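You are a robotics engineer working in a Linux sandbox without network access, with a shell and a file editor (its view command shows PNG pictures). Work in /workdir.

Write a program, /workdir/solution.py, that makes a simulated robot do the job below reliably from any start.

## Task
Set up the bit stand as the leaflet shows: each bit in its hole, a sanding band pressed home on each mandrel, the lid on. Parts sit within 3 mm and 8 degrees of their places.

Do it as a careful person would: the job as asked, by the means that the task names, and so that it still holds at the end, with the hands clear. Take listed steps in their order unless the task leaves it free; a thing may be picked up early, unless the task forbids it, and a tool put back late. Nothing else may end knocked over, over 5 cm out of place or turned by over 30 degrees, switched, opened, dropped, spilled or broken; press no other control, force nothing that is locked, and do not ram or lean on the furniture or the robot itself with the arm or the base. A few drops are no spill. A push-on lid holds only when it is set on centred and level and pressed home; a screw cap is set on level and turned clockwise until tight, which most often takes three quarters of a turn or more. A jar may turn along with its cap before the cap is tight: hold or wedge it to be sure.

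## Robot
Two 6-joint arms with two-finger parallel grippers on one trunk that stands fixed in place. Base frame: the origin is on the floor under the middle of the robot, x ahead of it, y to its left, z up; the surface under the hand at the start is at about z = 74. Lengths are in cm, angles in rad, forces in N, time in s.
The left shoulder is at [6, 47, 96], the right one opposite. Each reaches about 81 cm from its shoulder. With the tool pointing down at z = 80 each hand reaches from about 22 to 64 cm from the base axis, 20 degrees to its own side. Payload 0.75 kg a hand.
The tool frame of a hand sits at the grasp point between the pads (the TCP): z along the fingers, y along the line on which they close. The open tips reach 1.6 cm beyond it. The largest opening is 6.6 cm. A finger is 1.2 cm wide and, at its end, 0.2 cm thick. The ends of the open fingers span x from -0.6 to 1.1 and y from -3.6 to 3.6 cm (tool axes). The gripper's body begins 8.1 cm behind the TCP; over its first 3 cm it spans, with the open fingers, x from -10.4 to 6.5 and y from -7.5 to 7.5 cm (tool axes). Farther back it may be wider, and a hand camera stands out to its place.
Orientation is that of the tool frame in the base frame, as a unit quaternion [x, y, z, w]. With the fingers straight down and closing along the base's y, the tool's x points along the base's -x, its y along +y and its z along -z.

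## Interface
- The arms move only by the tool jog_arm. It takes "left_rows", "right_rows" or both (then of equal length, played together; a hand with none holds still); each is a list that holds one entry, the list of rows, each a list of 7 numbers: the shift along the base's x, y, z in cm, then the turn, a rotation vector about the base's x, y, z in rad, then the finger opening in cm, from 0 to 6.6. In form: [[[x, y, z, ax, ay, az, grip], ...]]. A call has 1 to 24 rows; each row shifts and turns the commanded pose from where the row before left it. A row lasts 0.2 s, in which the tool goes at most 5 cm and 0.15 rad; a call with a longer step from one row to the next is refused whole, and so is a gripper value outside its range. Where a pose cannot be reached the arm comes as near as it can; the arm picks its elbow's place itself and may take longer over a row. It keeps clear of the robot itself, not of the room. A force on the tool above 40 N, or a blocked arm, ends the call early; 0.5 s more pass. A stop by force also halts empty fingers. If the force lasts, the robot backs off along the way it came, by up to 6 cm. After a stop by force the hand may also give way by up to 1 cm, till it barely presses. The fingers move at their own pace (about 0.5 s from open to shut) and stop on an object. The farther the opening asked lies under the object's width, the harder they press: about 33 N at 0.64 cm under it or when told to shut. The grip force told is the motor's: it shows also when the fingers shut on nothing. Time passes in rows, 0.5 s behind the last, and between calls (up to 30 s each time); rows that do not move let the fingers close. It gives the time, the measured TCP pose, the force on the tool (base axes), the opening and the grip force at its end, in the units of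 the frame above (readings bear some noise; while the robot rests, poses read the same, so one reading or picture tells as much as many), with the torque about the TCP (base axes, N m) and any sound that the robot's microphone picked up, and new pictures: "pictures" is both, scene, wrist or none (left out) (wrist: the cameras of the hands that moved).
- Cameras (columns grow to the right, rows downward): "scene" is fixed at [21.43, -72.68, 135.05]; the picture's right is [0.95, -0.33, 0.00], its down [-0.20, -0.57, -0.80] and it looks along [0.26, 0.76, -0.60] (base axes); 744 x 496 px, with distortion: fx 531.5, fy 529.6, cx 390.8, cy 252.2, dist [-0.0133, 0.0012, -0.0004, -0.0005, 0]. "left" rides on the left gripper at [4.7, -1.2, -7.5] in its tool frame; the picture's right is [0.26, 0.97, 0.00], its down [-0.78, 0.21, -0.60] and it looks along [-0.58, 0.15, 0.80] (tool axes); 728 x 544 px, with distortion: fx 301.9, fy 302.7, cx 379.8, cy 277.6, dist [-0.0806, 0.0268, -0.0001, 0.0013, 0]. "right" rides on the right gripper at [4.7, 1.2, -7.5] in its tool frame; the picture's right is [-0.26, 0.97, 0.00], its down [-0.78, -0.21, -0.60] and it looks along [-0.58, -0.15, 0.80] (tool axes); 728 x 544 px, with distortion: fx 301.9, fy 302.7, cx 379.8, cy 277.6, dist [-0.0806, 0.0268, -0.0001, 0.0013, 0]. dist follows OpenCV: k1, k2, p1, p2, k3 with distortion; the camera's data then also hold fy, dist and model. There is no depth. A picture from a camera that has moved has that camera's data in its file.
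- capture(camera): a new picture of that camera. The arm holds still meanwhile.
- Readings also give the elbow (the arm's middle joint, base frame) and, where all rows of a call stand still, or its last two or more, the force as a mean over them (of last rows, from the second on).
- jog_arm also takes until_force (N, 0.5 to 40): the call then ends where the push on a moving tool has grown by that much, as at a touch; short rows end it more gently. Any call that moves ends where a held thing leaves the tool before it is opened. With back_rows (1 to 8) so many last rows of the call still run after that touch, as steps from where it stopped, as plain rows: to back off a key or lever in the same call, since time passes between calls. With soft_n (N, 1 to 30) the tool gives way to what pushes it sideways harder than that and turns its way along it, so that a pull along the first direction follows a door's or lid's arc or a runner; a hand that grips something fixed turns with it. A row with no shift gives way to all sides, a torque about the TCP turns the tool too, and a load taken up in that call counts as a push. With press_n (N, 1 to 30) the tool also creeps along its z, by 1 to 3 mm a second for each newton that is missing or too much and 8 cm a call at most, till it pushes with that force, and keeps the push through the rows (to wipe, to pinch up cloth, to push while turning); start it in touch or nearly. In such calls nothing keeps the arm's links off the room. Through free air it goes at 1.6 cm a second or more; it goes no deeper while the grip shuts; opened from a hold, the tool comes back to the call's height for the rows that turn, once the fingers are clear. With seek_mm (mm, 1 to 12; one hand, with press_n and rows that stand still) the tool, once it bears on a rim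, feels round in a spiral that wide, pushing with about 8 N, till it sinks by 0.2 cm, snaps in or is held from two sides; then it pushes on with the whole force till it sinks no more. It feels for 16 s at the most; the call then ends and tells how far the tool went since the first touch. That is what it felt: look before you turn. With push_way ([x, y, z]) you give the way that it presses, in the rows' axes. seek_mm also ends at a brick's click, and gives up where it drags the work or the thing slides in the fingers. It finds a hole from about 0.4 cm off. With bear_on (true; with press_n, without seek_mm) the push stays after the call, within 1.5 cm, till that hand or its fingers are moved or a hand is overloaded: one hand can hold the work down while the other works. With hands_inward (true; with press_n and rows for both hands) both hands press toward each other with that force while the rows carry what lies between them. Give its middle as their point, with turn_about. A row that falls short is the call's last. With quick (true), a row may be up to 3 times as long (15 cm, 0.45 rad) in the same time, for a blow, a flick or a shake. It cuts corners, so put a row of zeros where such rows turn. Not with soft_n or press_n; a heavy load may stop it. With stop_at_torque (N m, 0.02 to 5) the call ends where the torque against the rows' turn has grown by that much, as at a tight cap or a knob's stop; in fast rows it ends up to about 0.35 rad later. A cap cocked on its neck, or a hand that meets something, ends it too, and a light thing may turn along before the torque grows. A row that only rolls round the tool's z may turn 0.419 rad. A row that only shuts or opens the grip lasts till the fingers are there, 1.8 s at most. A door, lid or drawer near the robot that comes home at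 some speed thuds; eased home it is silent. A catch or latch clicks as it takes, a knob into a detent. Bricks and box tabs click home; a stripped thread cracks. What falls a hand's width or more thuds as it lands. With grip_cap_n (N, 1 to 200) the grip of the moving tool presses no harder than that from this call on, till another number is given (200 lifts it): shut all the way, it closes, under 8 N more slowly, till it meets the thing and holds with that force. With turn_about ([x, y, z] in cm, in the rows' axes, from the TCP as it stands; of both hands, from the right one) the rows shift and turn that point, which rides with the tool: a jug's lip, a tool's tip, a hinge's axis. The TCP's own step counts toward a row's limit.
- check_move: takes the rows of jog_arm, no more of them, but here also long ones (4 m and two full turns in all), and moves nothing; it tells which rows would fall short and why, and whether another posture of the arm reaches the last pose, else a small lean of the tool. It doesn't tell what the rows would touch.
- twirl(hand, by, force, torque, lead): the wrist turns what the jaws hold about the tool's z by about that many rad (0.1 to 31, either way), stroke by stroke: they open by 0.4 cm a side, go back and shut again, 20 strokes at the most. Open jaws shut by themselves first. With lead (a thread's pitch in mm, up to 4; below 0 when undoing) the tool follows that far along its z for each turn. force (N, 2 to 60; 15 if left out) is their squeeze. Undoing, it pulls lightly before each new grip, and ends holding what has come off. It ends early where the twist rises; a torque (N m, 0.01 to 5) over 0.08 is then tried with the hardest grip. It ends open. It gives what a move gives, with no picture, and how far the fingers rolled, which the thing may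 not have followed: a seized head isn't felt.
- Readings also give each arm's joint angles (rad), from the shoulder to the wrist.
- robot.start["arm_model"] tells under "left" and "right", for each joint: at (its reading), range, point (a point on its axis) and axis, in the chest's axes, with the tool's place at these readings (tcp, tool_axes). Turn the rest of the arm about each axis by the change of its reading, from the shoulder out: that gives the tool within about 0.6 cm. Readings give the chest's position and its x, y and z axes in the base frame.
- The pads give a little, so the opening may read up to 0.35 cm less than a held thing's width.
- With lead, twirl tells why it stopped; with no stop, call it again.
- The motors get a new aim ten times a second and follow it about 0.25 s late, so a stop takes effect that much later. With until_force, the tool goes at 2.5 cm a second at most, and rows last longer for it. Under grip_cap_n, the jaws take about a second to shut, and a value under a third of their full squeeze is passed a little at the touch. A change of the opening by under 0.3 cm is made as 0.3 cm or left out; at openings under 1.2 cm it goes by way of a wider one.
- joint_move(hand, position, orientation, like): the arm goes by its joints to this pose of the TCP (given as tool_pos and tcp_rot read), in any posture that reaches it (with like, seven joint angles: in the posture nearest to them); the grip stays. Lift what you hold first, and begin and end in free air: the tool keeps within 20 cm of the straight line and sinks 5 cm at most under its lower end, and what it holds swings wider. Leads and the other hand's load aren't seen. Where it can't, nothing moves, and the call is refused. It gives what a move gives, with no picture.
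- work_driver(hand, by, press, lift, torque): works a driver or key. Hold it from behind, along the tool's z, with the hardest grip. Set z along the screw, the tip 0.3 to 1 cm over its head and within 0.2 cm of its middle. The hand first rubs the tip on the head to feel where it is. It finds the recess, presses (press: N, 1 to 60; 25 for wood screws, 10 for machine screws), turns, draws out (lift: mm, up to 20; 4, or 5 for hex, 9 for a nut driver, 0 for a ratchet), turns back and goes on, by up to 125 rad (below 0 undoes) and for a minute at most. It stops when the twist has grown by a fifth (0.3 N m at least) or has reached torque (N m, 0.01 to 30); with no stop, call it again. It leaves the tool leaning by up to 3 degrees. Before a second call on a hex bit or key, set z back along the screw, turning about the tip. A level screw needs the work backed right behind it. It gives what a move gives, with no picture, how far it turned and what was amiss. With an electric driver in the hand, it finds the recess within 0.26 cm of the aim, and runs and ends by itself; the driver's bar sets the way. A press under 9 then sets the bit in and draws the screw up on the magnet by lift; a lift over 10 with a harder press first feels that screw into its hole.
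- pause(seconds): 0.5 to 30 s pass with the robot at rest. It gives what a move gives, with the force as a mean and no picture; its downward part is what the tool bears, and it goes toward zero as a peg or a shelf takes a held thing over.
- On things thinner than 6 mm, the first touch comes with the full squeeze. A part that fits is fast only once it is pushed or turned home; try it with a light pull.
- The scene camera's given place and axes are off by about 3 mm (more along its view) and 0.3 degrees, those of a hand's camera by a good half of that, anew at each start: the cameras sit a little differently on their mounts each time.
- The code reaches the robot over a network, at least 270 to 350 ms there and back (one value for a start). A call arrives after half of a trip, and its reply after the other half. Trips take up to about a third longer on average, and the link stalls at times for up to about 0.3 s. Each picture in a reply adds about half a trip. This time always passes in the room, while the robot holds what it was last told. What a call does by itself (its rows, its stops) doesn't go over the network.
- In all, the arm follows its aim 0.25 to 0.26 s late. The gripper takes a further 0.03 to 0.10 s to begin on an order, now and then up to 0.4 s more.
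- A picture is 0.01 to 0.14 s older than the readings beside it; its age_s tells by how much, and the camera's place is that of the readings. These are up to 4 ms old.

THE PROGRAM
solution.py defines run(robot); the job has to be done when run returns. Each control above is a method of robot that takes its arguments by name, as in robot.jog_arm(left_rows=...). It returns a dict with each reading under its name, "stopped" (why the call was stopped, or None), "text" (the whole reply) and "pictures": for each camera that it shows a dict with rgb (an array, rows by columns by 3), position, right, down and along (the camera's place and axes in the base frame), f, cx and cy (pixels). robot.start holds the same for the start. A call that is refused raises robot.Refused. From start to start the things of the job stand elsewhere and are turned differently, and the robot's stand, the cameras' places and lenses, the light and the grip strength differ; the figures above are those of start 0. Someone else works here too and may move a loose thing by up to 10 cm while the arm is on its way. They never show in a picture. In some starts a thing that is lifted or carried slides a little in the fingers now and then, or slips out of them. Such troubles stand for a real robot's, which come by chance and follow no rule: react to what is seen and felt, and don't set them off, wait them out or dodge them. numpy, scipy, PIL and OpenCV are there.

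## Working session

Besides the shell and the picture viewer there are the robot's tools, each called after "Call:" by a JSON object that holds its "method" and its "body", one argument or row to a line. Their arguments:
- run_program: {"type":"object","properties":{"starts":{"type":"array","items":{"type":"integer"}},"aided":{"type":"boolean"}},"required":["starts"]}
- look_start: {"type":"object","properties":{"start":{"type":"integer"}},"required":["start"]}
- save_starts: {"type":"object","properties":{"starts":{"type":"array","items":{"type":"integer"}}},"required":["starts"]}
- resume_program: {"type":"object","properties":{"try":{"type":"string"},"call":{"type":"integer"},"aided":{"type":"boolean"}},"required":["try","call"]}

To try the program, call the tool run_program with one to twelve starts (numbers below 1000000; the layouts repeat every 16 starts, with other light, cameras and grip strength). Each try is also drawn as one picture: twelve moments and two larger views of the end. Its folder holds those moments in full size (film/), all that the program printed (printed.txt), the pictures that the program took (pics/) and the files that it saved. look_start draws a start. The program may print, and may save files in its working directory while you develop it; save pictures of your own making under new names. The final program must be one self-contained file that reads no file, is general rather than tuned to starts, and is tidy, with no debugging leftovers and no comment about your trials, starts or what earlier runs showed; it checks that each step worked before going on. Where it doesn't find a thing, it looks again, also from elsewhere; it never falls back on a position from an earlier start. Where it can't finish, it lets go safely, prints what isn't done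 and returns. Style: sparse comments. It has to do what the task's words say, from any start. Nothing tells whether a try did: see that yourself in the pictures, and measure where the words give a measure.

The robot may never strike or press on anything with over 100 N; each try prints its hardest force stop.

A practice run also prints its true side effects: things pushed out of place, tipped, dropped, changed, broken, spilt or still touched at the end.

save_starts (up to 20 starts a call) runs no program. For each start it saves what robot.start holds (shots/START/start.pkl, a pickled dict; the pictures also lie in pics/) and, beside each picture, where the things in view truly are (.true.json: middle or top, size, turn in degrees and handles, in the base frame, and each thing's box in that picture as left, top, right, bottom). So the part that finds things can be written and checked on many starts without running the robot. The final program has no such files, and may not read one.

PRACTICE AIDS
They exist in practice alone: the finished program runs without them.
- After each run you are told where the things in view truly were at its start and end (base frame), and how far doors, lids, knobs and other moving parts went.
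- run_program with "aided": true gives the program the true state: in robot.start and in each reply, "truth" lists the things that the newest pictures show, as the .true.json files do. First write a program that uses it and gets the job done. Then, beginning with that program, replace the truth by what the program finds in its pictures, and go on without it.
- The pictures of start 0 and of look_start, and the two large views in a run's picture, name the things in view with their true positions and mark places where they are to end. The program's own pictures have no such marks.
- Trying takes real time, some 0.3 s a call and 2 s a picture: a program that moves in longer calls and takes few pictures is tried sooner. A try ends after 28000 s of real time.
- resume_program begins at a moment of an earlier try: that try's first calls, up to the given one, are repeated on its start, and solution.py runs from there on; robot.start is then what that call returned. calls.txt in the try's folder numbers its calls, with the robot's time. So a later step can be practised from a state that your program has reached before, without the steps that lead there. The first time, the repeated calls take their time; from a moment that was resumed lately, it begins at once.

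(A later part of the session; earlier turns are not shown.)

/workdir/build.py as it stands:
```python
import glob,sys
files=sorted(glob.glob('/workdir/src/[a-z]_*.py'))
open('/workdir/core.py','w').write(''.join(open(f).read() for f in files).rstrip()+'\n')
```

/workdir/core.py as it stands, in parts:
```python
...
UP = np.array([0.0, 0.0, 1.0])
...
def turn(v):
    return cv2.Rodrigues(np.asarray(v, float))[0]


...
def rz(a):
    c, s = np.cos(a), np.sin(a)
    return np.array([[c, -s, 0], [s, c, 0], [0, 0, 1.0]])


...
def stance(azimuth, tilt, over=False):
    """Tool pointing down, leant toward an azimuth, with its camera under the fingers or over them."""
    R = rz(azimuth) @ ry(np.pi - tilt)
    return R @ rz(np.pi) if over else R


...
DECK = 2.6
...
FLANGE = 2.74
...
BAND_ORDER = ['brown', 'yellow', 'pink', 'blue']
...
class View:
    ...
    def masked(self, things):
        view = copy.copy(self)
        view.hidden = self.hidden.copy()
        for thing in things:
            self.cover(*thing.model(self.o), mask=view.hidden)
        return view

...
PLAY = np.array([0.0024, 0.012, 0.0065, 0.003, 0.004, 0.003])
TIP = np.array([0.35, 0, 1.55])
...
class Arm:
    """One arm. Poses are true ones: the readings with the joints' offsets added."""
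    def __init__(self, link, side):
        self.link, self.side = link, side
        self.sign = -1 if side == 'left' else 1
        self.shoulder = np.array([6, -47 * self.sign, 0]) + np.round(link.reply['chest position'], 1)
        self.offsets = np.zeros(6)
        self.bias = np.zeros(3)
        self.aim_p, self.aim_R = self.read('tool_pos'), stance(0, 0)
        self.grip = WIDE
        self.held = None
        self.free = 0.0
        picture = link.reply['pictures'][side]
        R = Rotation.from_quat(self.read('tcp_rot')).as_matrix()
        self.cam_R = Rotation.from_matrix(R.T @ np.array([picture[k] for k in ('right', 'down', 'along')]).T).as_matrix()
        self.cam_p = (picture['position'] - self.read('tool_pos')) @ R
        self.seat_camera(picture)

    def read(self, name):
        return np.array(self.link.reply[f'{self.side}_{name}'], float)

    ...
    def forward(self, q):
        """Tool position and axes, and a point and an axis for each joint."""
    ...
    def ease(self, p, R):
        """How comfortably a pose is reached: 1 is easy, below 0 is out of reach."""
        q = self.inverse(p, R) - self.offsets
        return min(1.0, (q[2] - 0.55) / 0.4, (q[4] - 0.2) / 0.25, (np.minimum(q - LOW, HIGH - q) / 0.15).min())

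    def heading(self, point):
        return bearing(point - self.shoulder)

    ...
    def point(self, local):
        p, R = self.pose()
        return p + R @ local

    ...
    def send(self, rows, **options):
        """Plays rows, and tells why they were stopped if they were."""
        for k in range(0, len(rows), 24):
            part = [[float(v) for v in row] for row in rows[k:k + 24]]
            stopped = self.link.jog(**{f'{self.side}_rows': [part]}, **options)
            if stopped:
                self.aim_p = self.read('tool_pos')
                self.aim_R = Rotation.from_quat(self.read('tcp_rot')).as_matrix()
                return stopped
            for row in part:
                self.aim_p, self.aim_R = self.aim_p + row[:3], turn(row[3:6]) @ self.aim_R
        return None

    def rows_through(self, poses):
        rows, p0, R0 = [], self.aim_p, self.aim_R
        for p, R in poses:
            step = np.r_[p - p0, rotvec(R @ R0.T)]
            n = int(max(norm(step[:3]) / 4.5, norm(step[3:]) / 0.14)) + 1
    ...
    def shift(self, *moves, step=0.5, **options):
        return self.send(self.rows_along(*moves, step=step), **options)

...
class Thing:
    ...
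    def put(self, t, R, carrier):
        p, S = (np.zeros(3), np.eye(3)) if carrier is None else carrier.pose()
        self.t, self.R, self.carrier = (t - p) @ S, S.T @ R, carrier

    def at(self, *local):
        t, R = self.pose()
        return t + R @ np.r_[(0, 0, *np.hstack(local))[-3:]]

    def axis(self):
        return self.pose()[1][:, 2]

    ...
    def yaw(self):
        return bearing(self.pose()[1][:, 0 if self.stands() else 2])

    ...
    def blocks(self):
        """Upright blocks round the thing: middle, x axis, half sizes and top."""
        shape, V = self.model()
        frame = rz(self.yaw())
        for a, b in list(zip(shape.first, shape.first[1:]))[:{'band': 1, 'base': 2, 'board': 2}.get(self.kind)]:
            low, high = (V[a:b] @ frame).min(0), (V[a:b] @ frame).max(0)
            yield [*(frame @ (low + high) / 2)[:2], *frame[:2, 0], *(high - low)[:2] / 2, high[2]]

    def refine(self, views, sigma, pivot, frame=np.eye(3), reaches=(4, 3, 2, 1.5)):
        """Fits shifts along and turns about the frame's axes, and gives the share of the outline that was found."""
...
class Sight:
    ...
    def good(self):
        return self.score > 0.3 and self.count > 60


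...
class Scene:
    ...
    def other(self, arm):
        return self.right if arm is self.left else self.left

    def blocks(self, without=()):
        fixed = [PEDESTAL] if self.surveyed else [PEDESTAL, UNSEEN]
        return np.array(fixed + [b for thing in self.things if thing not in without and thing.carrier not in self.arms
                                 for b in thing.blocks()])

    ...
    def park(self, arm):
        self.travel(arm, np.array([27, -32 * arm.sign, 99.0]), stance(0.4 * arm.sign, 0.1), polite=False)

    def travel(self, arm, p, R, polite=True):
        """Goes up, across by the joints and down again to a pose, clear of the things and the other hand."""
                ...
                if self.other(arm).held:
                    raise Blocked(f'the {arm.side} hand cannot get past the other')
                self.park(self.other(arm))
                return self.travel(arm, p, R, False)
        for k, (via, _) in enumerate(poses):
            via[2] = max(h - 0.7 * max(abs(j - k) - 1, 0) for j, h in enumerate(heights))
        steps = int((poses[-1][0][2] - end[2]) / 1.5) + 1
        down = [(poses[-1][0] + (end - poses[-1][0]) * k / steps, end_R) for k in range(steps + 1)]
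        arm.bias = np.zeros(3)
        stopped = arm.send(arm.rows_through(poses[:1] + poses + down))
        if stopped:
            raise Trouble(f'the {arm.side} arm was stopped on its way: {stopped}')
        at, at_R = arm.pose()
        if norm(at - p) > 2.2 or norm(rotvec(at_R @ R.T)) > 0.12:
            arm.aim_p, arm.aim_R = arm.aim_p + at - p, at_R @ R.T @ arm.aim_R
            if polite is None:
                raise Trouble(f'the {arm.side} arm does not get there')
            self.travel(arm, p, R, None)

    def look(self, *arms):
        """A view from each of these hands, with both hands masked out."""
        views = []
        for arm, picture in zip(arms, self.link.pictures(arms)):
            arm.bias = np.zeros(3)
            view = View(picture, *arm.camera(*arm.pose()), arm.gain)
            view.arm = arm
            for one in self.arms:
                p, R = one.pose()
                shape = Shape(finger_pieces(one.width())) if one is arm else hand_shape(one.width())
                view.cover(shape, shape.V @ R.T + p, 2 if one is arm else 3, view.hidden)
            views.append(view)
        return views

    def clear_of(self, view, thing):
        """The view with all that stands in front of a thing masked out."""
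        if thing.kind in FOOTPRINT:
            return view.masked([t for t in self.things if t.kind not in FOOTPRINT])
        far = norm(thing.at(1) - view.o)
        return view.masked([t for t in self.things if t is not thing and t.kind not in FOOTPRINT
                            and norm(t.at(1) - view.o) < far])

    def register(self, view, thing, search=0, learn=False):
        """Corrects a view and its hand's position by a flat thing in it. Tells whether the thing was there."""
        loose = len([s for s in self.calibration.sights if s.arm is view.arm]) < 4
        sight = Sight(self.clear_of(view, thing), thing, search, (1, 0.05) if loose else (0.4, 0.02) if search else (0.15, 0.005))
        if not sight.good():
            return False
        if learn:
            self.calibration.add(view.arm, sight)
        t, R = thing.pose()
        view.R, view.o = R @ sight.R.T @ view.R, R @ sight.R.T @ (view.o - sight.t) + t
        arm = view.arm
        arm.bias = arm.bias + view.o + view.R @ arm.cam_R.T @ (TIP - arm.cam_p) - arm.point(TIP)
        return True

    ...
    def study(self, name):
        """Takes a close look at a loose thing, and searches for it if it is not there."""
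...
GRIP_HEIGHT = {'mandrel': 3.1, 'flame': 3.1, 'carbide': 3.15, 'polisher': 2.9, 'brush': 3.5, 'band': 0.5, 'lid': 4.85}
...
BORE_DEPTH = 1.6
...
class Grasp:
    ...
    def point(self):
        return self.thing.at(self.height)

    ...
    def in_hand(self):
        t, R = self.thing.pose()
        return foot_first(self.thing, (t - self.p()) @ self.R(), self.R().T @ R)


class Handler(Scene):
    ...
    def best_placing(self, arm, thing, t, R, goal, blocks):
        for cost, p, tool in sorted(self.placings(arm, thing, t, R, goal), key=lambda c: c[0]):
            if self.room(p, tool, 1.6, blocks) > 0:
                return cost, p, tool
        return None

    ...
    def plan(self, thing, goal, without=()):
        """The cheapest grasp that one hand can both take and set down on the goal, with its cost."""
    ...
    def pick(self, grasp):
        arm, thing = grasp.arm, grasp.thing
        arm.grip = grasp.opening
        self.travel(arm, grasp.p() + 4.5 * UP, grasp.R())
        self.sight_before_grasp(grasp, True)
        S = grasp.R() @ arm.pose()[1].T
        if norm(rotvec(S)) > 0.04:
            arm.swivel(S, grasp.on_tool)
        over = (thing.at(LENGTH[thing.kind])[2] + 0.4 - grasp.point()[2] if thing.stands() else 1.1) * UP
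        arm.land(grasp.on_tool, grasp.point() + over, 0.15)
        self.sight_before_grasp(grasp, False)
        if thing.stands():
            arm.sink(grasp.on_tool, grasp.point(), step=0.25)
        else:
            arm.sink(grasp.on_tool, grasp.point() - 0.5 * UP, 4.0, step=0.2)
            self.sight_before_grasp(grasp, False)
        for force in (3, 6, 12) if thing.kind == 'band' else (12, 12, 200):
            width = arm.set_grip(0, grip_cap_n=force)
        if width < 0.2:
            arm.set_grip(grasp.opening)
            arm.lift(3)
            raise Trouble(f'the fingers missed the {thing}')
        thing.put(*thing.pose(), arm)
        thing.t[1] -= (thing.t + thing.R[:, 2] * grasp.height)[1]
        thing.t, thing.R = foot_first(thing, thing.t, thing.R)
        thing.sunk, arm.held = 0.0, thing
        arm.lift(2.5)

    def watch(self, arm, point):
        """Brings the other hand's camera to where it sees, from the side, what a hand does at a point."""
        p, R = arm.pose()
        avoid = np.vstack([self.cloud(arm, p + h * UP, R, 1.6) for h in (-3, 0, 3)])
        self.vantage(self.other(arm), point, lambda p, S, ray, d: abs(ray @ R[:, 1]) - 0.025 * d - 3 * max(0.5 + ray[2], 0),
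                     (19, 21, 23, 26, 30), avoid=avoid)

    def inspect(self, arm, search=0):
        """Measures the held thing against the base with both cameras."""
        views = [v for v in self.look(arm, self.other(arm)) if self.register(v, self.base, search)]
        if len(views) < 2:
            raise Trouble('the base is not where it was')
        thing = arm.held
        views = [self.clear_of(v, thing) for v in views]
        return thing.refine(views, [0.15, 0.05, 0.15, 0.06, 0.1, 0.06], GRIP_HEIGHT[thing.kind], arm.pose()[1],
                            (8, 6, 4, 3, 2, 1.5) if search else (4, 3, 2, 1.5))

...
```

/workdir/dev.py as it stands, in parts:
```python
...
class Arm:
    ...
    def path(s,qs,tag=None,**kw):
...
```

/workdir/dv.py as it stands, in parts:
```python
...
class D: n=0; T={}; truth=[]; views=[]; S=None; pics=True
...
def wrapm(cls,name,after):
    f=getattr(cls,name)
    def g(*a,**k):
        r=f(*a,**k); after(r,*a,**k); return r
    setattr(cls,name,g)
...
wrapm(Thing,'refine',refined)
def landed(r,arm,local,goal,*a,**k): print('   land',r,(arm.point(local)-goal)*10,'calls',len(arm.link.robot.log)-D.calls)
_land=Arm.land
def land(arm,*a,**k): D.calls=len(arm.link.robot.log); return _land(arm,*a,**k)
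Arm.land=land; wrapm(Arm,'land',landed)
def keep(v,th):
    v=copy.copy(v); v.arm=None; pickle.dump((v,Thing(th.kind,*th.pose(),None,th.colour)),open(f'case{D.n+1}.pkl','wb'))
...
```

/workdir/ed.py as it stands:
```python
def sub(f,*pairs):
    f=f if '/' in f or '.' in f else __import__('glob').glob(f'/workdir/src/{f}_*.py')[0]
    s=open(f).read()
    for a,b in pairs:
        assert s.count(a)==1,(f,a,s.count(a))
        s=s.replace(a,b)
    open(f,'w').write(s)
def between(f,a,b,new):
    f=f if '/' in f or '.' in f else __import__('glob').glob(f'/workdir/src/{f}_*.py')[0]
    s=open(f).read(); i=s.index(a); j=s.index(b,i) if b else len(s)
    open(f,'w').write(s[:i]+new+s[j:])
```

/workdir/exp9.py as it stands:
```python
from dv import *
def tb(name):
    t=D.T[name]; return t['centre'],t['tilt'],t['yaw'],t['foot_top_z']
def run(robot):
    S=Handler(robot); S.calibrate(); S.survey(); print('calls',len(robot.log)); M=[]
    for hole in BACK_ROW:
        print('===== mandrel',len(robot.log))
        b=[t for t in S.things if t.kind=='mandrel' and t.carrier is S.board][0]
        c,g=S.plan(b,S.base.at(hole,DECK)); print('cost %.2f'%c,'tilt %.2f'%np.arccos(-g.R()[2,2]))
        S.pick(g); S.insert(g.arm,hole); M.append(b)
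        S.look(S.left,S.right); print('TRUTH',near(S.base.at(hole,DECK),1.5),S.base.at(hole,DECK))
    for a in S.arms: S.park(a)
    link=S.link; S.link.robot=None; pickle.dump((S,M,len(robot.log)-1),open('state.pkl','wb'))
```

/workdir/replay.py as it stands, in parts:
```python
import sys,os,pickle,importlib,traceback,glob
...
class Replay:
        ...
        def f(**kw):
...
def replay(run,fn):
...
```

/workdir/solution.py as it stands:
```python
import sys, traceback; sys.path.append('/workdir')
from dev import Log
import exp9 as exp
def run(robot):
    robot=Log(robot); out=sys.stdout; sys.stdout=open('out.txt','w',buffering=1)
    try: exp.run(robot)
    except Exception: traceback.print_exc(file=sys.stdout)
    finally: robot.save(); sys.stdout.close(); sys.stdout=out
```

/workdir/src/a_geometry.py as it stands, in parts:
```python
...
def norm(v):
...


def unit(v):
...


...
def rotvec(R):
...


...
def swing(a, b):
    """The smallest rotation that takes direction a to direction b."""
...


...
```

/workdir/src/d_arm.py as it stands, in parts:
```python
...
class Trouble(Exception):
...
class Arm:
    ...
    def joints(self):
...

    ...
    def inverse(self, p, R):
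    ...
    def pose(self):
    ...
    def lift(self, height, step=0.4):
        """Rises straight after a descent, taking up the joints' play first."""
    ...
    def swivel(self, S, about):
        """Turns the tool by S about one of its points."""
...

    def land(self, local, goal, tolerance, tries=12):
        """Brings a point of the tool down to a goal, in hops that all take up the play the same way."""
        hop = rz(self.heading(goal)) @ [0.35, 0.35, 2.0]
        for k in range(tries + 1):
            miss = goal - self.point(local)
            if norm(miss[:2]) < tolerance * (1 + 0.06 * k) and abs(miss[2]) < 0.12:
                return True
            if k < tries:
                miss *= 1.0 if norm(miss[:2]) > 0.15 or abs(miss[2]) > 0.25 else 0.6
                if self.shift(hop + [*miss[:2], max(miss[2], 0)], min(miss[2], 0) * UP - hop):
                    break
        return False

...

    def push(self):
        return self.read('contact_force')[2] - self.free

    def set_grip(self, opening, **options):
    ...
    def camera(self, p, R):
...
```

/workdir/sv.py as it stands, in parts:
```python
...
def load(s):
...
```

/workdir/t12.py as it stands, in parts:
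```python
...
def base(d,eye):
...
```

```bash
cd /workdir && cat > t35.py <<'E'
from replay import *; import exp9, core, dv, io, contextlib
from dv import *
D.pics=False; out=sys.stdout; rec=[]
def traced(f):
    def g(arm,local,goal,*a,**k):
        old=Arm.shift
        def sh(s,*m,**kw):
            c0=s.inverse(s.aim_p,s.aim_R); q0=s.joints(); r=old(s,*m,**kw); c1=s.inverse(s.aim_p,s.aim_R); q1=s.joints()
            if abs(s.push())<4: rec.append((c0,q0,c1,q1))
            return r
        Arm.shift=sh
        try: return f(arm,local,goal,*a,**k)
        finally: Arm.shift=old
    return g
Arm.sink=traced(Arm.sink)
for run in ('026_start14','026_start13','026_start4'):
  with contextlib.redirect_stdout(io.StringIO()):
    try: replay(run,exp9.run)
    except Exception as e: pass
A=np.array(rec)*1000; print(A.shape)
for j in range(6):
    c0,q0,c1,q1=A[:,:,j].T
    g=c1-q0; dq=q1-q0; o=np.argsort(g)
    print('j',j+1,'dcmd sd %.1f mean %.1f'%((c1-c0).std(),(c1-c0).mean()))
    for part in np.array_split(o,7): print('   gap %.1f dq %.2f +- %.2f  after %.1f'%(g[part].mean(),dq[part].mean(),dq[part].std(),(c1-q1)[part].mean()))
E
python t35.py
```

```text
(186, 4, 6)
j 1 dcmd sd 1.0 mean -0.3
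   gap -3.0 dq -0.33 +- 0.67  after -2.7
   gap -0.9 dq 0.00 +- 0.00  after -0.9
   gap 1.4 dq 0.00 +- 0.54  after 1.4
   gap 3.2 dq -0.04 +- 0.19  after 3.3
   gap 4.2 dq 0.00 +- 0.00  after 4.2
   gap 6.1 dq 0.27 +- 0.59  after 5.8
   gap 8.7 dq 0.08 +- 0.27  after 8.6
j 2 dcmd sd 2.4 mean 3.2
   gap -2.8 dq 0.67 +- 1.39  after -3.5
   gap 5.3 dq 1.41 +- 1.37  after 3.9
   gap 9.5 dq 1.19 +- 1.31  after 8.3
   gap 12.7 dq 1.15 +- 1.30  after 11.5
   gap 15.1 dq 2.73 +- 1.99  after 12.4
   gap 18.4 dq 4.96 +- 2.77  after 13.5
   gap 23.8 dq 6.42 +- 2.68  after 17.4
j 3 dcmd sd 2.9 mean 0.4
   gap -17.5 dq -0.19 +- 1.25  after -17.3
   gap -12.0 dq 1.30 +- 2.29  after -13.3
   gap -8.0 dq 1.67 +- 2.23  after -9.7
   gap -2.6 dq 2.07 +- 2.96  after -4.6
   gap 4.6 dq 0.58 +- 1.50  after 4.0
   gap 11.7 dq 1.00 +- 1.30  after 10.7
   gap 22.8 dq 2.31 +- 2.43  after 20.5
j 4 dcmd sd 1.8 mean 0.6
   gap -14.1 dq -0.30 +- 0.66  after -13.8
   gap -11.7 dq 0.04 +- 0.19  after -11.7
   gap -7.7 dq 0.00 +- 0.00  after -7.7
   gap -5.1 dq 0.07 +- 0.38  after -5.2
   gap -3.2 dq 0.35 +- 0.68  after -3.6
   gap -1.8 dq 0.23 +- 0.64  after -2.0
   gap 13.4 dq 3.15 +- 4.06  after 10.2
j 5 dcmd sd 1.4 mean -3.6
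   gap -42.3 dq -5.37 +- 2.25  after -36.9
   gap -36.7 dq -3.37 +- 2.30  after -33.3
   gap -33.0 dq -3.67 +- 1.87  after -29.4
   gap -24.5 dq -4.70 +- 2.43  after -19.8
   gap -20.6 dq -4.46 +- 2.63  after -16.1
   gap -17.0 dq -2.77 +- 2.22  after -14.2
   gap -13.2 dq -2.15 +- 1.41  after -11.1
j 6 dcmd sd 2.4 mean -1.0
   gap -14.8 dq -4.37 +- 4.86  after -10.4
   gap 1.7 dq -0.48 +- 1.00  after 2.2
   gap 4.7 dq -0.30 +- 0.76  after 5.0
   gap 7.5 dq -0.22 +- 0.63  after 7.7
   gap 13.1 dq -0.08 +- 0.67  after 13.2
   gap 17.4 dq -0.04 +- 0.44  after 17.4
   gap 20.6 dq 0.42 +- 0.79  after 20.2
```

```bash
cd /workdir && python - <<'E'
from ed import *
sub('d',("        self.free = 0.0\n","        self.free = 0.0\n        self.slack = np.zeros(6)\n"),
("""            part = [[float(v) for v in row] for row in rows[k:k + 24]]
""","""            part = [[float(v) for v in row] for row in rows[k:k + 24]]
            lag = self.lag()
"""),
("""                self.aim_R = Rotation.from_quat(self.read('tcp_rot')).as_matrix()
                return stopped
""","""                self.aim_R = Rotation.from_quat(self.read('tcp_rot')).as_matrix()
                self.slack = np.zeros(6)
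                return stopped
"""),
("""                self.aim_p, self.aim_R = self.aim_p + row[:3], turn(row[3:6]) @ self.aim_R
        return None
""","""                self.aim_p, self.aim_R = self.aim_p + row[:3], turn(row[3:6]) @ self.aim_R
            self.slack = np.clip(self.slack + self.lag() - lag, -PLAY, PLAY)
        return None

    def lag(self):
        return self.inverse(self.aim_p, self.aim_R) - self.joints()
"""))
E
python build.py
cat > exp10.py <<'E'
from core import *
import pickle
np.set_printoptions(precision=1,suppress=True,linewidth=200)
def sink(arm,local,goal,variant):
    tr=[]; F=rz(arm.heading(goal))
    comp,gain,step,turns=variant
    for k in range(60):
        miss=goal-arm.point(local)
        tr.append(-miss@F*10)
        if miss[2]>-0.04: break
        move=np.r_[np.clip(gain*miss[:2],-0.25,0.25),max(-(step if miss[2]>-1.2 else 0.3),miss[2]-0.05)]
        q=arm.inverse(arm.aim_p,arm.aim_R); dq=arm.inverse(arm.aim_p+move,arm.aim_R)-q
        want=np.clip(dq/(0.2*PLAY),-1,1)
        extra=np.maximum(np.sign(dq)*(np.sign(dq)*PLAY*comp-arm.slack),0)*want*(np.array(comp)>0)
        if turns:
            p,R=arm.forward(q+dq+extra)[:2]; arm.send(arm.rows_through([(p,R)]))
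        else:
            _,_,P,A=arm.forward(q); J=np.cross(A,arm.point(local)-P)
            arm.shift(move+extra@J,step=2)
    return np.array(tr)
V={'A':(np.zeros(6),0.5,0.15,False),'B':(np.array([.8,0,0,0,0,0]),0.5,0.15,False),'C':(np.full(6,.7),0.5,0.15,True),
   'D':(np.array([.8,0,0,0,0,0]),0.5,0.08,False),'E':(np.array([.8,0,0,0,0,0]),0.8,0.12,False),'F':(np.full(6,.7),0.5,0.08,True)}
def run(robot):
    S=Scene(robot); S.surveyed=True; rng=np.random.default_rng(1); out={k:[] for k in V}
    for arm in S.arms:
        S.park(S.other(arm))
        for rep in range(4):
            goal=np.array([rng.uniform(44,55),rng.uniform(0,16) if arm is S.left else rng.uniform(-10,8),88.0])
            for tilt in np.arange(0.5,1.0,0.05):
                R=stance(arm.heading(goal)+rng.uniform(-.3,.3),tilt,rep%2==1); 
                if arm.ease(goal-R@TIP-8*UP,R)>0.6: break
            for name,v in V.items():
                S.travel(arm,goal-R@TIP+2.2*UP,R)
                out[name].append(sink(arm,TIP,goal,v))
    pickle.dump(out,open('sinks.pkl','wb'))
E
sed -i 's/exp9/exp10/' solution.py
```

```text
(no output)
```

Call:
{"method": "run_program", "body": {
  "starts": [0,1]
}}

```text
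start 0: the program ran to its end; ended at 741 s after 602 calls; force stops 0; side effects: none; picture: runs/027_start0/film.png
truly, at the start (base frame, cm): bit stand base middle [51.6, 4.8, 75.3], turned 120.0 degrees; ceramic flame bit middle [51.1, 24.9, 77.1], turned -92.0 degrees; carbide barrel bit middle [47.3, 32.2, 77.0], turned -92.0 degrees; silicone polisher bit middle [46.9, 21.5, 77.2], turned -92.0 degrees; nylon brush bit middle [51.1, 28.5, 77.1], turned -92.0 degrees; band mandrel middle [47.2, 28.6, 77.0], turned -92.0 degrees; band mandrel middle [47.1, 25.0, 77.0], turned -92.0 degrees; band mandrel middle [51.3, 32.1, 77.0], turned -92.0 degrees; band mandrel middle [50.9, 21.3, 77.0], turned -92.0 degrees; bit stand lid middle [49.9, -31.1, 77.7], turned -84.0 degrees; brown sanding band middle [47.4, -9.2, 74.4], turned -19.0 degrees; yellow sanding band middle [56.0, -18.5, 74.4], turned 22.0 degrees; pink sanding band middle [39.5, -38.1, 75.2], turned 148.0 degrees; blue sanding band middle [63.1, -10.9, 74.4], turned -5.0 degrees; bit board middle [49.1, 26.8, 75.2], turned -92.0 degrees; band board middle [46.9, -31.4, 74.6], turned -84.0 degrees
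truly, at the end (base frame, cm): bit stand base middle [51.6, 4.8, 75.3], turned 120.0 degrees; ceramic flame bit middle [51.1, 24.9, 77.1], turned -92.0 degrees; carbide barrel bit middle [47.3, 32.2, 77.0], turned -92.0 degrees; silicone polisher bit middle [46.9, 21.5, 77.2], turned -92.0 degrees; nylon brush bit middle [51.1, 28.5, 77.1], turned -92.0 degrees; band mandrel middle [47.2, 28.6, 77.0], turned -92.0 degrees; band mandrel middle [47.1, 25.0, 77.0], turned -92.0 degrees; band mandrel middle [51.3, 32.1, 77.0], turned -92.0 degrees; band mandrel middle [50.9, 21.3, 77.0], turned -92.0 degrees; bit stand lid middle [49.9, -31.1, 77.7], turned -84.0 degrees; brown sanding band middle [47.4, -9.2, 74.4], turned -19.0 degrees; yellow sanding band middle [56.0, -18.5, 74.4], turned 22.0 degrees; pink sanding band middle [39.5, -38.1, 75.2], turned 148.0 degrees; blue sanding band middle [63.1, -10.9, 74.4], turned -5.0 degrees; bit board middle [49.1, 26.8, 75.2], turned -92.0 degrees; bit stand leaflet middle [76.1, -3.7, 87.3], turned -89.0 degrees

start 1: the program ran to its end; ended at 744 s after 587 calls; force stops 0; side effects: none; picture: runs/027_start1/film.png
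truly, at the start (base frame, cm): bit stand base middle [45.7, 3.4, 75.3], turned 119.0 degrees; ceramic flame bit middle [52.6, 30.5, 77.1], turned -84.0 degrees; carbide barrel bit middle [47.8, 37.2, 77.0], turned -84.0 degrees; silicone polisher bit middle [48.9, 26.5, 77.2], turned -84.0 degrees; nylon brush bit middle [52.1, 34.1, 77.1], turned -84.0 degrees; band mandrel middle [48.2, 33.6, 77.0], turned -84.0 degrees; band mandrel middle [48.6, 30.1, 77.0], turned -84.0 degrees; band mandrel middle [51.8, 37.6, 77.0], turned -84.0 degrees; band mandrel middle [53.0, 26.9, 77.0], turned -84.0 degrees; bit stand lid middle [53.6, -24.8, 77.7], turned 75.0 degrees; brown sanding band middle [57.4, -7.3, 74.4], turned 48.0 degrees; yellow sanding band middle [45.9, -9.4, 74.4], turned 26.0 degrees; pink sanding band middle [33.9, -7.6, 74.4], turned -2.0 degrees; blue sanding band middle [30.9, -34.2, 74.4], turned -70.0 degrees; band board middle [51.0, -21.8, 74.6], turned -90.0 degrees; bit board middle [50.4, 32.1, 75.2], turned -84.0 degrees
truly, at the end (base frame, cm): bit stand base middle [45.7, 3.4, 75.3], turned 119.0 degrees; ceramic flame bit middle [52.6, 30.5, 77.1], turned -84.0 degrees; carbide barrel bit middle [47.8, 37.2, 77.0], turned -84.0 degrees; silicone polisher bit middle [48.9, 26.5, 77.2], turned -84.0 degrees; nylon brush bit middle [52.1, 34.1, 77.1], turned -84.0 degrees; band mandrel middle [48.2, 33.6, 77.0], turned -84.0 degrees; band mandrel middle [48.6, 30.1, 77.0], turned -84.0 degrees; band mandrel middle [51.8, 37.6, 77.0], turned -84.0 degrees; band mandrel middle [53.0, 26.9, 77.0], turned -84.0 degrees; bit stand lid middle [53.6, -24.8, 77.7], turned 75.0 degrees; brown sanding band middle [57.4, -7.3, 74.4], turned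 48.0 degrees; yellow sanding band middle [45.9, -9.4, 74.4], turned 26.0 degrees; pink sanding band middle [33.9, -7.6, 74.4], turned -2.0 degrees; blue sanding band middle [30.9, -34.2, 74.4], turned -70.0 degrees; bit stand leaflet middle [75.6, 8.1, 87.3], turned -86.0 degrees; bit board middle [50.4, 32.1, 75.2], turned -84.0 degrees
```

```bash
cd /workdir && cat > t36.py <<'E'
import pickle,glob,sys,numpy as np
np.set_printoptions(precision=2,suppress=True,linewidth=200)
R={}
for f in glob.glob(f'runs/{sys.argv[1]}_*/sinks.pkl'):
    for k,v in pickle.load(open(f,'rb')).items(): R.setdefault(k,[]).extend(v)
for k,v in R.items():
    X=np.vstack([t[t[:,2]<5] for t in v]); r=np.linalg.norm(X[:,:2],axis=1)
    print(k,'n/sink %.0f'%np.mean([len(t) for t in v]),'mean',X[:,:2].mean(0),'sd',X[:,:2].std(0),'pct',np.percentile(r,[50,80,95]),'end z',np.percentile([t[-1,2] for t in v],[0,50,100]))
E
python t36.py 027; cat runs/027_start0/out.txt
```

```text
A n/sink 12 mean [-0.14 -0.09] sd [0.4  0.64] pct [0.53 1.02 1.36] end z [-2.28 -0.32  0.36]
B n/sink 13 mean [ 0.09 -0.08] sd [0.43 0.6 ] pct [0.66 0.87 1.23] end z [-2.87 -0.35  0.29]
C n/sink 6 mean [-0.91  0.16] sd [0.84 0.82] pct [1.24 2.01 2.61] end z [-5.34 -0.69  0.22]
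D n/sink 18 mean [-0.2  -0.22] sd [0.51 0.52] pct [0.63 1.04 1.34] end z [-1.51  0.08  0.34]
E n/sink 14 mean [0.02 0.04] sd [0.63 0.54] pct [0.66 0.94 1.59] end z [-5.67 -0.37  0.32]
F n/sink 9 mean [-0.31 -0.14] sd [1.16 0.69] pct [0.95 1.65 2.53] end z [-3.35 -0.91  0.33]
```

```bash
cd /workdir && cat > t37.py <<'E'
import pickle,sys,numpy as np
from core import *
L=pickle.load(open('runs/027_start0/log.pkl','rb'))
class R_: start=L[0][2]
S=Scene(R_); 
prev={}
for k,(n,kw,r,_) in enumerate(L[1:150]):
    a=S.left
    if 'left_rows' not in kw: continue
    rows=kw['left_rows'][0]; c0=a.inverse(a.aim_p,a.aim_R); q0=a.joints()
    for row in rows: a.aim_p,a.aim_R=a.aim_p+row[:3],turn(row[3:6])@a.aim_R
    S.link.reply=r; c1=a.inverse(a.aim_p,a.aim_R); q1=a.joints()
    pr=a.inverse(a.read('tool_pos'),Rotation.from_quat(a.read('tcp_rot')).as_matrix())
    if 3<k<62: print(k,len(rows),' | '.join('%5.1f %5.1f %5.1f'%(1e3*(c1-c0)[j],1e3*(q1-q0)[j],1e3*(c1-q1)[j]) for j in (0,1,2,4)), a.read('tool_pos'))
E
python t37.py
```

```text
4 1   0.3   0.0  -0.7 |   4.8   5.0   3.3 |   3.3   3.0   9.6 |  -7.9  -9.0 -23.9 [49.36 15.55 90.75]
5 1   0.4   0.0  -0.3 |   4.4   5.0   2.7 |   4.0   0.0  13.5 |  -8.2  -7.0 -25.2 [49.41 15.54 90.52]
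6 1   0.6   0.0   0.3 |   1.4   0.0   4.1 |   3.2   6.0  10.8 |  -4.7  -3.0 -26.8 [49.38 15.56 90.4 ]
7 1   0.6   0.0   0.8 |   2.1   2.0   4.2 |   2.2   5.0   8.0 |  -4.3  -7.0 -24.1 [49.33 15.57 90.13]
8 1   0.3   0.0   1.2 |   2.8   2.0   5.0 |   1.0   0.0   9.0 |  -3.8   0.0 -27.9 [49.3  15.58 90.01]
9 1   0.2   0.0   1.4 |   3.3   3.0   5.2 |   0.2   0.0   9.2 |  -3.4  -6.0 -25.3 [49.38 15.55 89.87]
10 1   0.5   0.0   1.9 |   2.0   4.0   3.2 |   2.3   0.0  11.5 |  -4.3  -3.0 -26.7 [49.38 15.54 89.73]
11 1   0.4   0.0   2.3 |   2.0   0.0   5.2 |   2.4   5.0   8.9 |  -4.3  -5.0 -26.0 [49.37 15.56 89.62]
12 1   0.5   0.0   2.8 |   2.1   3.0   4.3 |   1.8   2.0   8.6 |  -3.9  -4.0 -25.9 [49.36 15.56 89.43]
13 7  -4.0   0.0  -1.2 | -32.3 -33.0   5.0 | -30.3 -33.0  11.4 |  62.0  61.0 -24.9 [49.37 15.52 91.73]
14 1   1.1   0.0  -0.1 |   3.7   5.0   3.7 |   5.1   5.0  11.5 |  -8.8  -9.0 -24.7 [49.39 15.52 91.37]
15 1   1.9   0.0   1.7 |   3.5   4.0   3.2 |   5.4   9.0   7.9 |  -9.0 -10.0 -23.7 [49.33 15.59 91.03]
16 1   1.3   0.0   3.0 |   5.0   5.0   3.2 |   2.9   0.0  10.8 |  -8.0  -5.0 -26.7 [49.39 15.56 90.81]
17 1   0.6   0.0   3.7 |   4.1   2.0   5.3 |   4.4   7.0   8.2 |  -8.5 -11.0 -24.2 [49.37 15.57 90.49]
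18 1   0.6   2.0   2.3 |   2.2   3.0   4.5 |   2.0   1.0   9.2 |  -4.2  -3.0 -25.3 [49.34 15.54 90.36]
19 1   0.5   0.0   2.8 |   2.4   0.0   6.8 |   1.7   2.0   8.9 |  -4.1  -4.0 -25.4 [49.31 15.53 90.27]
20 1  -1.5   0.0   1.3 |   2.7   6.0   3.5 |   1.1   0.0  10.0 |  -3.5  -3.0 -25.9 [49.33 15.51 90.01]
21 1  -1.3   0.0   0.0 |   2.4   1.0   4.9 |   1.7   2.0   9.7 |  -3.7  -4.0 -25.7 [49.34 15.48 89.92]
22 1  -1.2   0.0  -1.2 |   2.0   4.0   2.9 |   2.4   2.0  10.1 |  -4.0  -5.0 -24.7 [49.37 15.45 89.71]
23 1  -0.6   0.0  -1.7 |   1.4   0.0   4.3 |   3.4   5.0   8.5 |  -4.5  -5.0 -24.2 [49.28 15.5  89.54]
24 7  -1.5   0.0  -3.2 | -29.2 -30.0   5.0 | -30.1 -30.0   8.4 |  58.3  57.0 -22.9 [49.29 15.49 91.69]
25 1  -0.7   0.0  -3.9 |   4.5   4.0   5.5 |  13.9  16.0   6.3 | -11.7 -17.0 -17.6 [49.17 15.58 91.1 ]
26 1  -0.6   0.0  -4.5 |   6.9   8.0   4.5 |  -0.2   0.0   6.1 | -13.3  -7.0 -23.9 [49.18 15.51 90.65]
27 1  -1.2  -4.0  -1.6 |   4.1   4.0   4.5 |  -1.1   2.0   2.9 |  -3.2  -5.0 -22.1 [49.34 15.55 90.56]
28 1   0.5  -2.0   0.8 |   2.4   2.0   5.0 |  12.6  12.0   3.5 |  -6.3 -11.0 -17.4 [49.13 15.63 90.18]
29 1  -4.6  -5.0   1.2 |   5.7   7.0   3.7 |  -3.9   0.0  -0.4 |  -8.5  -1.0 -24.9 [49.25 15.81 89.74]
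30 1   2.0   0.0   3.2 |   5.8   7.0   2.6 |  -4.1  -4.0  -0.5 |  -2.1   0.0 -27.0 [49.27 15.81 89.52]
31 7   4.6   2.0   5.8 | -29.5 -32.0   5.0 | -17.2 -22.0   4.4 |  45.1  34.0 -15.9 [49.53 15.72 91.69]
32 1   3.0   3.0   5.7 |   3.3   4.0   4.3 |   5.7   5.0   5.1 |  -9.3  -8.0 -17.2 [49.47 15.62 91.38]
33 1   1.7   0.0   7.4 |   3.3   1.0   6.7 |   5.6   7.0   3.7 |  -9.1 -11.0 -15.3 [49.38 15.61 91.12]
34 1   1.0   2.0   6.4 |   4.4   6.0   5.0 |   3.9   3.0   4.6 |  -8.3  -8.0 -15.7 [49.38 15.57 90.79]
35 1   1.2   2.0   5.7 |   4.1   5.0   4.2 |   4.4   4.0   5.0 |  -8.6  -7.0 -17.2 [49.38 15.54 90.45]
36 1   1.4   0.0   7.0 |   0.7   0.0   4.8 |   1.9   2.0   4.9 |  -2.7  -2.0 -18.0 [49.32 15.5  90.39]
37 1  -4.7   2.0   0.3 |   1.4   0.0   6.2 |   0.7   3.0   2.7 |  -1.2  -4.0 -15.2 [49.21 15.49 90.26]
38 1  -1.2   0.0  -0.9 |   2.4   3.0   5.6 |  -0.9   0.0   1.7 |  -1.2   0.0 -16.4 [49.21 15.48 90.14]
39 1  -1.3  -2.0  -0.2 |   2.4   4.0   3.9 |  -0.9   0.0   0.8 |  -1.2  -1.0 -16.5 [49.21 15.47 89.95]
40 1  -1.6   0.0  -1.9 |   2.4   0.0   6.3 |  -0.9   0.0  -0.1 |  -1.1  -2.0 -15.6 [49.22 15.48 89.93]
41 1  -1.3  -2.0  -1.2 |   2.3   2.0   6.6 |  -0.8   0.0  -0.9 |  -1.2  -2.0 -14.9 [49.32 15.57 89.89]
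42 1   2.0  -2.0   2.8 |   1.6   3.0   5.2 |   0.3   0.0  -0.6 |  -2.2   0.0 -17.1 [49.33 15.59 89.72]
43 1   0.5   0.0   3.2 |   1.9   0.0   7.1 |  -0.1   0.0  -0.7 |  -1.8  -2.0 -16.9 [49.34 15.58 89.67]
44 1   0.4   0.0   3.7 |   1.6   4.0   4.7 |   0.3   0.0  -0.4 |  -2.0  -5.0 -13.9 [49.4  15.54 89.54]
45 7  -0.9   0.0   2.8 | -31.7 -32.0   5.0 | -19.2 -28.0   8.4 |  50.0  58.0 -21.9 [49.47 15.58 91.74]
46 1   2.6   0.0   5.4 |   2.2   4.0   3.2 |   7.5   7.0   8.9 | -10.0 -11.0 -20.8 [49.43 15.64 91.41]
47 1   2.6   2.0   6.0 |   3.9   1.0   6.1 |   4.7   5.0   8.6 |  -8.9  -9.0 -20.8 [49.4  15.62 91.14]
48 1   2.1   4.0   4.1 |   4.2   4.0   6.3 |   4.3   7.0   5.9 |  -8.7 -12.0 -17.4 [49.24 15.49 90.81]
49 1  -4.4   0.0  -0.4 |   5.9   7.0   5.1 |   1.5   2.0   5.4 |  -6.4  -5.0 -18.9 [49.24 15.45 90.48]
50 1  -2.2   0.0  -2.5 |   2.7   2.0   5.8 |   0.1   4.0   1.5 |  -2.3  -3.0 -18.2 [49.22 15.45 90.3 ]
51 1  -2.4  -2.0  -3.0 |   3.2   5.0   4.0 |  -0.7   0.0   0.8 |  -1.9  -2.0 -18.1 [49.3  15.58 90.04]
52 1   4.3  -2.0   3.3 |   3.1   3.0   4.1 |  -0.7   0.0   0.1 |  -3.2   0.0 -21.3 [49.3  15.55 89.91]
53 1  -1.0   0.0   2.4 |   3.1   2.0   5.2 |  -0.7   0.0  -0.6 |  -2.2  -5.0 -18.4 [49.36 15.54 89.82]
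54 1   0.9   0.0   3.2 |   1.7   0.0   6.9 |   1.7   0.0   1.1 |  -3.5  -4.0 -17.9 [49.43 15.51 89.83]
55 1   0.6   0.0   3.9 |  -0.2   0.0   6.7 |   4.8   0.0   6.0 |  -4.7  -3.0 -19.6 [49.47 15.49 89.83]
56 1   0.7   0.0   4.6 |  -1.3   0.0   5.4 |   6.7   5.0   7.7 |  -5.4  -6.0 -19.0 [49.4  15.53 89.69]
57 1   0.6   2.0   3.2 |   0.5   2.0   3.9 |   3.6   3.0   8.3 |  -4.2  -3.0 -20.2 [49.37 15.57 89.56]
58 7  -4.5   0.0  -1.2 | -28.9 -30.0   5.0 | -32.9 -31.0   6.4 |  61.3  59.0 -17.9 [49.35 15.56 91.7 ]
59 1   3.4   0.0   2.2 |   4.2   4.0   5.3 |   7.9   7.0   7.3 | -11.1 -10.0 -19.0 [49.36 15.57 91.35]
60 1   1.2   2.0   1.4 |   4.3   1.0   8.6 |   6.9  10.0   4.2 | -10.0 -14.0 -15.0 [49.25 15.58 90.93]
61 1  -0.3   0.0   1.1 |   5.8   7.0   7.4 |   7.6   7.0   4.8 | -13.0 -11.0 -16.9 [49.22 15.57 90.5 ]
```

```bash
cd /workdir && python - <<'E'
from ed import *
between('d',"    def land(self","    def push(self",'''    def sink(self, local, goal, force=5.0, step=0.15):
        """Steps a point of the tool straight down to a goal. Tells whether it got there before the push grew by force."""
        across = self.sign * rz(self.heading(goal))[:, 1] * norm((goal - self.shoulder)[:2])
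        for _ in range(60):
            miss = goal - self.point(local)
            if miss[2] > -0.04:
                return True
            move = np.r_[np.clip(0.5 * miss[:2], -0.25, 0.25), max(-step if miss[2] > -1.2 else -0.3, miss[2] - 0.05)]
            way = np.clip(miss @ unit(across) / 0.06, -1, 1)
            move += way * across * max(0.8 * PLAY[0] - np.sign(way) * self.slack[0], 0)
            if self.push() > force or self.shift(move, step=1):
                break
        return False

    def rise(self, height):
        """Lifts the tool and lets it down a little, so that it is ready to sink again."""
        self.lift(height + 1.0)
        self.shift(-1.6 * UP)
        self.tare()

    def tare(self):
        self.free = self.read('contact_force')[2]

''')
sub('g',("""            self.travel(arm, p, R, None)
""","""            self.travel(arm, p, R, None)
        arm.tare()
"""),
("""            arm.bias = np.zeros(3)
            view = View(picture, *arm.camera(*arm.pose()), arm.gain)""","""            view = View(picture, *arm.camera(*arm.pose()), arm.gain)"""))
E
python - <<'E'
import pickle,sys
sys.path.append('/workdir')
E
cd /workdir; cat runs/026_start14/out.txt | tail -22 | cut -c1-220; tail -3 runs/026_start14/calls.txt | cut -c1-200; tail -5 runs/026_start4/out.txt | cut -c1-200
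```

```text
   sink True [ 0.44 -0.21  0.04] push 1.8 calls 5
   refine mandrel 0.70 axis [-0.07  0.05  1.  ] t [1.11 0.04 4.08] ('R', array([-0.23, -0.02, -0.97]), 'w', 0.45, 'F', array([-0.8,  1.6,  2.7])) #25
   grip 1.6 {} 1.55 0.2
TRUTH [('band mandrel', [50.4, 2.5, 77.0], 2, -106.0)] [49.7   2.35 76.6 ]
===== mandrel 254
cost 0.13 tilt 0.52
   refine mandrel 0.68 axis [0.01 0.01 1.  ] t [ 5.38 -2.    1.  ]  #26
   land True [-0.36 -0.77  0.12] calls 1
   sink True [-1.17 -0.49 -0.27] push 0.1 calls 5
   grip 0 {'grip_cap_n': 12} 0.48 14.1
   grip 0 {'grip_cap_n': 12} 0.48 14.2
   grip 0 {'grip_cap_n': 200} 0.45 32.8
   refine mandrel 0.72 axis [-0.02 -0.01  1.  ] t [1.84 0.04 4.15] ('R', array([-0.48, -0.01, -0.88]), 'w', 0.46, 'F', array([-1. ,  1.2,  2.3])) #27
   land True [-0.69  0.4   0.07] calls 6
   refine mandrel 0.63 axis [-0.04  0.02  1.  ] t [1.72 0.02 4.22] ('R', array([-0.44, -0.01, -0.9 ]), 'w', 0.46, 'F', array([ 4.5, -3.1, -0.5])) #28
   land True [ 0.53 -0.26  0.76] calls 0
   sink True [ 0.03 -0.27 -0.17] push 2.4 calls 12
   refine mandrel 0.49 axis [-0.03  0.02  1.  ] t [1.78 0.01 4.2 ] ('R', array([-0.46, -0.  , -0.89]), 'w', 0.46, 'F', array([ 0.5, -1.1,  2.2])) #29
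   sink True [ 0.06 -0.19 -0.83] push 1.8 calls 5
   refine mandrel 0.59 axis [-0.05  0.03  1.  ] t [1.72 0.03 4.23] ('R', array([-0.45, -0.01, -0.89]), 'w', 0.46, 'F', array([-1.1, -0.7,  2. ])) #30
   grip 1.6 {} 1.56 0.0
TRUTH [('band mandrel', [53.7, 2.9, 77.0], 2, -87.0)] [53.08  2.78 76.6 ]
300 714.7 s jog_arm
301 720.4 s jog_arm
302 722.0 s jog_arm
    self.inspect(arm)
    ~~~~~~~~~~~~^^^^^
  File "/workdir/core.py", line 1291, in inspect
    raise Trouble('the base is not where it was')
core.Trouble: the base is not where it was
```

```bash
cd /workdir && python - <<'E'
from ed import *
sub('g',("""        if not sight.good():
            return False
""","""        if not sight.good():
            return not search and self.register(view, thing, 12)
"""))
sub('h',("""        arm.land(grasp.on_tool, grasp.point() + over, 0.15)
""","""        arm.sink(grasp.on_tool, grasp.point() + over, step=0.3)
"""),
("""        if norm(rotvec(S)) > 0.04:
            arm.swivel(S, grasp.on_tool)
""","""        if norm(rotvec(S)) > 0.04:
            arm.swivel(S, grasp.on_tool)
            arm.rise(0)
"""))
between('h',"    def inspect(self",None,'''    def inspect(self, arm, search=0, mandrel=None):
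        """Measures the held thing, and a mandrel under it, against the base with both cameras."""
        views = [v for v in self.look(arm, self.other(arm)) if self.register(v, self.base, search)]
        if len(views) < 2:
            raise Trouble('the base is not where it was')
        thing = arm.held
        score = thing.refine([self.clear_of(v, thing) for v in views], [0.15, 0.05, 0.15, 0.06, 0.1, 0.06],
                             GRIP_HEIGHT[thing.kind], arm.pose()[1], (8, 6, 4, 3, 2, 1.5) if search else (4, 3, 2, 1.5))
        if mandrel:
            mandrel.refine([self.clear_of(v, mandrel).masked([thing]) for v in views], [0.01, 0.01, 0.005, 0.02, 0.02, 0], 0.8,
                           reaches=(2, 1.5, 1.5))
        return score

    def carry(self, arm, goal, height=2.5):
        thing = arm.held
        _, p, R = self.best_placing(arm, thing, thing.t, thing.R, goal, self.blocks())
        self.travel(arm, p + height * UP, R)
        self.watch(arm, goal + UP)

    def line_up(self, arm, goal, tolerance, mandrel=None):
        """Brings the held thing's foot upright to just over a goal."""
        thing = arm.held
        for _ in range(8):
            if thing.axis()[2] < np.cos(0.04):
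                arm.swivel(swing(thing.axis(), UP), thing.t)
                arm.rise(goal()[2] + 1.5 - thing.at(0)[2])
            arm.sink(thing.t, goal() + 0.8 * UP)
            self.inspect(arm, 0, mandrel)
            arm.sink(thing.t, goal() + 0.22 * UP)
            if norm((thing.at(0) - goal())[:2]) < tolerance and thing.axis()[2] > np.cos(0.06):
                return
            arm.rise(1.0)

    def insert(self, arm, hole):
        thing = arm.held
        mouth = lambda: self.base.at(hole, DECK)
        self.carry(arm, mouth())
        self.inspect(arm, 12)
        for _ in range(6):
            self.line_up(arm, mouth, 0.08)
            arm.sink(thing.t, mouth() - 0.5 * UP)
            self.inspect(arm)
            off = thing.at(0) - mouth()
            if off[2] < -0.25 and norm(off[:2]) < 0.15:
                break
            arm.rise(1.2)
        else:
            raise Trouble(f'the {thing} does not go into its hole')
        arm.sink(thing.t, mouth() - (BORE_DEPTH - 0.4) * UP, 8)
        arm.set_grip(1.6)
        arm.held, thing.sunk = None, BORE_DEPTH
        thing.put(mouth() - BORE_DEPTH * UP, np.eye(3), self.base)
        arm.lift(2.5)

''')
sub('dv.py',("""def landed(r,arm,local,goal,*a,**k): print('   land',r,(arm.point(local)-goal)*10,'calls',len(arm.link.robot.log)-D.calls)
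_land=Arm.land
def land(arm,*a,**k): D.calls=len(arm.link.robot.log); return _land(arm,*a,**k)
Arm.land=land; wrapm(Arm,'land',landed)
""",""))
E
python build.py
cat >> dv.py <<'E'

def resume(robot,run):
    S,*rest=pickle.load(open(f'/workdir/runs/{run}/state.pkl','rb')); S.link.robot=robot; S.link.reply=robot.start
    for a in S.arms:
        if not hasattr(a,'slack'): a.slack=np.zeros(6)
    return (S,*rest)
def checkpoint(S,*rest,name='state.pkl',base=0):
    robot=S.link.robot; S.link.robot=None; pickle.dump((S,*rest,base+len(robot.log)-1),open(name,'wb')); S.link.robot=robot
def tr(name):
    t=[x for x in D.truth if name in x['name']]
    return [(x['centre'],x['tilt'],x['yaw']) for x in t]
E
cat > t38.py <<'E'
from dv import *
import sys
for run in ('026_start14','026_start13'):
    S,M,n=pickle.load(open(f'/workdir/runs/{run}/state.pkl','rb')); print(n)
    for c,m in zip(BAND_ORDER,M):
        b=S.loose[c]; cost,g=S.plan(b,m.at(FLANGE),[m])
        print(c,b.at(0.65),'%.0f'%np.degrees(b.yaw()),cost,g and (g.arm.side,'tilt %.2f'%np.arccos(-g.R()[2,2]),g.opening,'ptilt %.2f'%np.arccos(-g.placing[1][2,2]),g.in_hand()))
E
python t38.py
```

```text
302
brown [ 47.17 -10.59  74.4 ] 54 inf None
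yellow [ 49.09 -38.7   74.4 ] 61 0.16800000000000004 ('right', 'tilt 0.66', 1.9, 'ptilt 0.91', (array([-0.07,  0.  ,  1.82]), array([[ 0.31, -0.53,  0.79],
       [-0.87, -0.5 ,  0.  ],
       [ 0.39, -0.68, -0.61]])))
pink [ 39.03 -15.01  74.39] -7 0.1665000000000001 ('right', 'tilt 0.78', 1.9, 'ptilt 0.79', (array([0.01, 0.  , 1.9 ]), array([[ 0.7 , -0.  ,  0.71],
       [-0.  , -1.  ,  0.  ],
       [ 0.71, -0.  , -0.7 ]])))
blue [ 41.3  -11.97  74.4 ] 152 0.13050000000000006 ('right', 'tilt 0.66', 1.9, 'ptilt 0.91', (array([-0.07, -0.  ,  1.82]), array([[-0.53,  0.31,  0.79],
       [ 0.5 ,  0.87,  0.  ],
       [-0.68,  0.39, -0.61]])))
283
brown [50.25 -7.08 74.39] 99 0.13050000000000006 ('right', 'tilt 0.66', 1.9, 'ptilt 0.91', (array([-0.07,  0.  ,  1.82]), array([[-0.16, -0.59,  0.79],
       [-0.97,  0.26,  0.  ],
       [-0.2 , -0.76, -0.61]])))
yellow [ 33.23 -17.69  74.4 ] 99 0.13050000000000006 ('right', 'tilt 0.66', 1.9, 'ptilt 0.91', (array([-0.07,  0.  ,  1.82]), array([[-0.16, -0.59,  0.79],
       [-0.97,  0.26, -0.  ],
       [-0.2 , -0.76, -0.61]])))
pink [60.44 -8.34 74.4 ] 108 inf None
blue [ 36.59 -36.02  74.4 ] 92 0.49413908169800436 ('right', 'tilt 0.72', 1.9, 'ptilt 0.85', (array([-0.03, -0.  ,  1.86]), array([[ 0.  , -0.66,  0.75],
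       [-1.  , -0.  ,  0.  ],
       [ 0.  , -0.75, -0.66]])))
```

```bash
cd /workdir && cat > exp11.py <<'E'
from dv import *
def run(robot):
    S,M,n=resume(robot,'026_start14')
    for c,m in list(zip(BAND_ORDER,M))[2:3]:
        b=S.study(c); print('studied',b.at(0.65),np.degrees(b.yaw()),tr(c))
        cost,g=S.plan(b,m.at(FLANGE),[m]); arm=g.arm
        S.pick(g); S.look(arm); print('picked',tr(c),b.at(0.65))
        top=lambda: m.at(4.0)
        S.carry(arm,top()); S.inspect(arm,12,m); print(tr(c),b.at(0.65),b.axis())
        checkpoint(S,M,base=n)
        S.line_up(arm,top,0.06,m)
        S.inspect(arm,0,m); print('off',b.at(0)-top(),tr(c))
        for k in range(6):
            arm.sink(b.t,top()-(0.3+0.25*k)*UP,6+2*k)
            S.inspect(arm,0); print('off',b.at(0)-top(),tr(c))
E
sed -i 's/exp10/exp11/' solution.py
```

```text
(no output)
```

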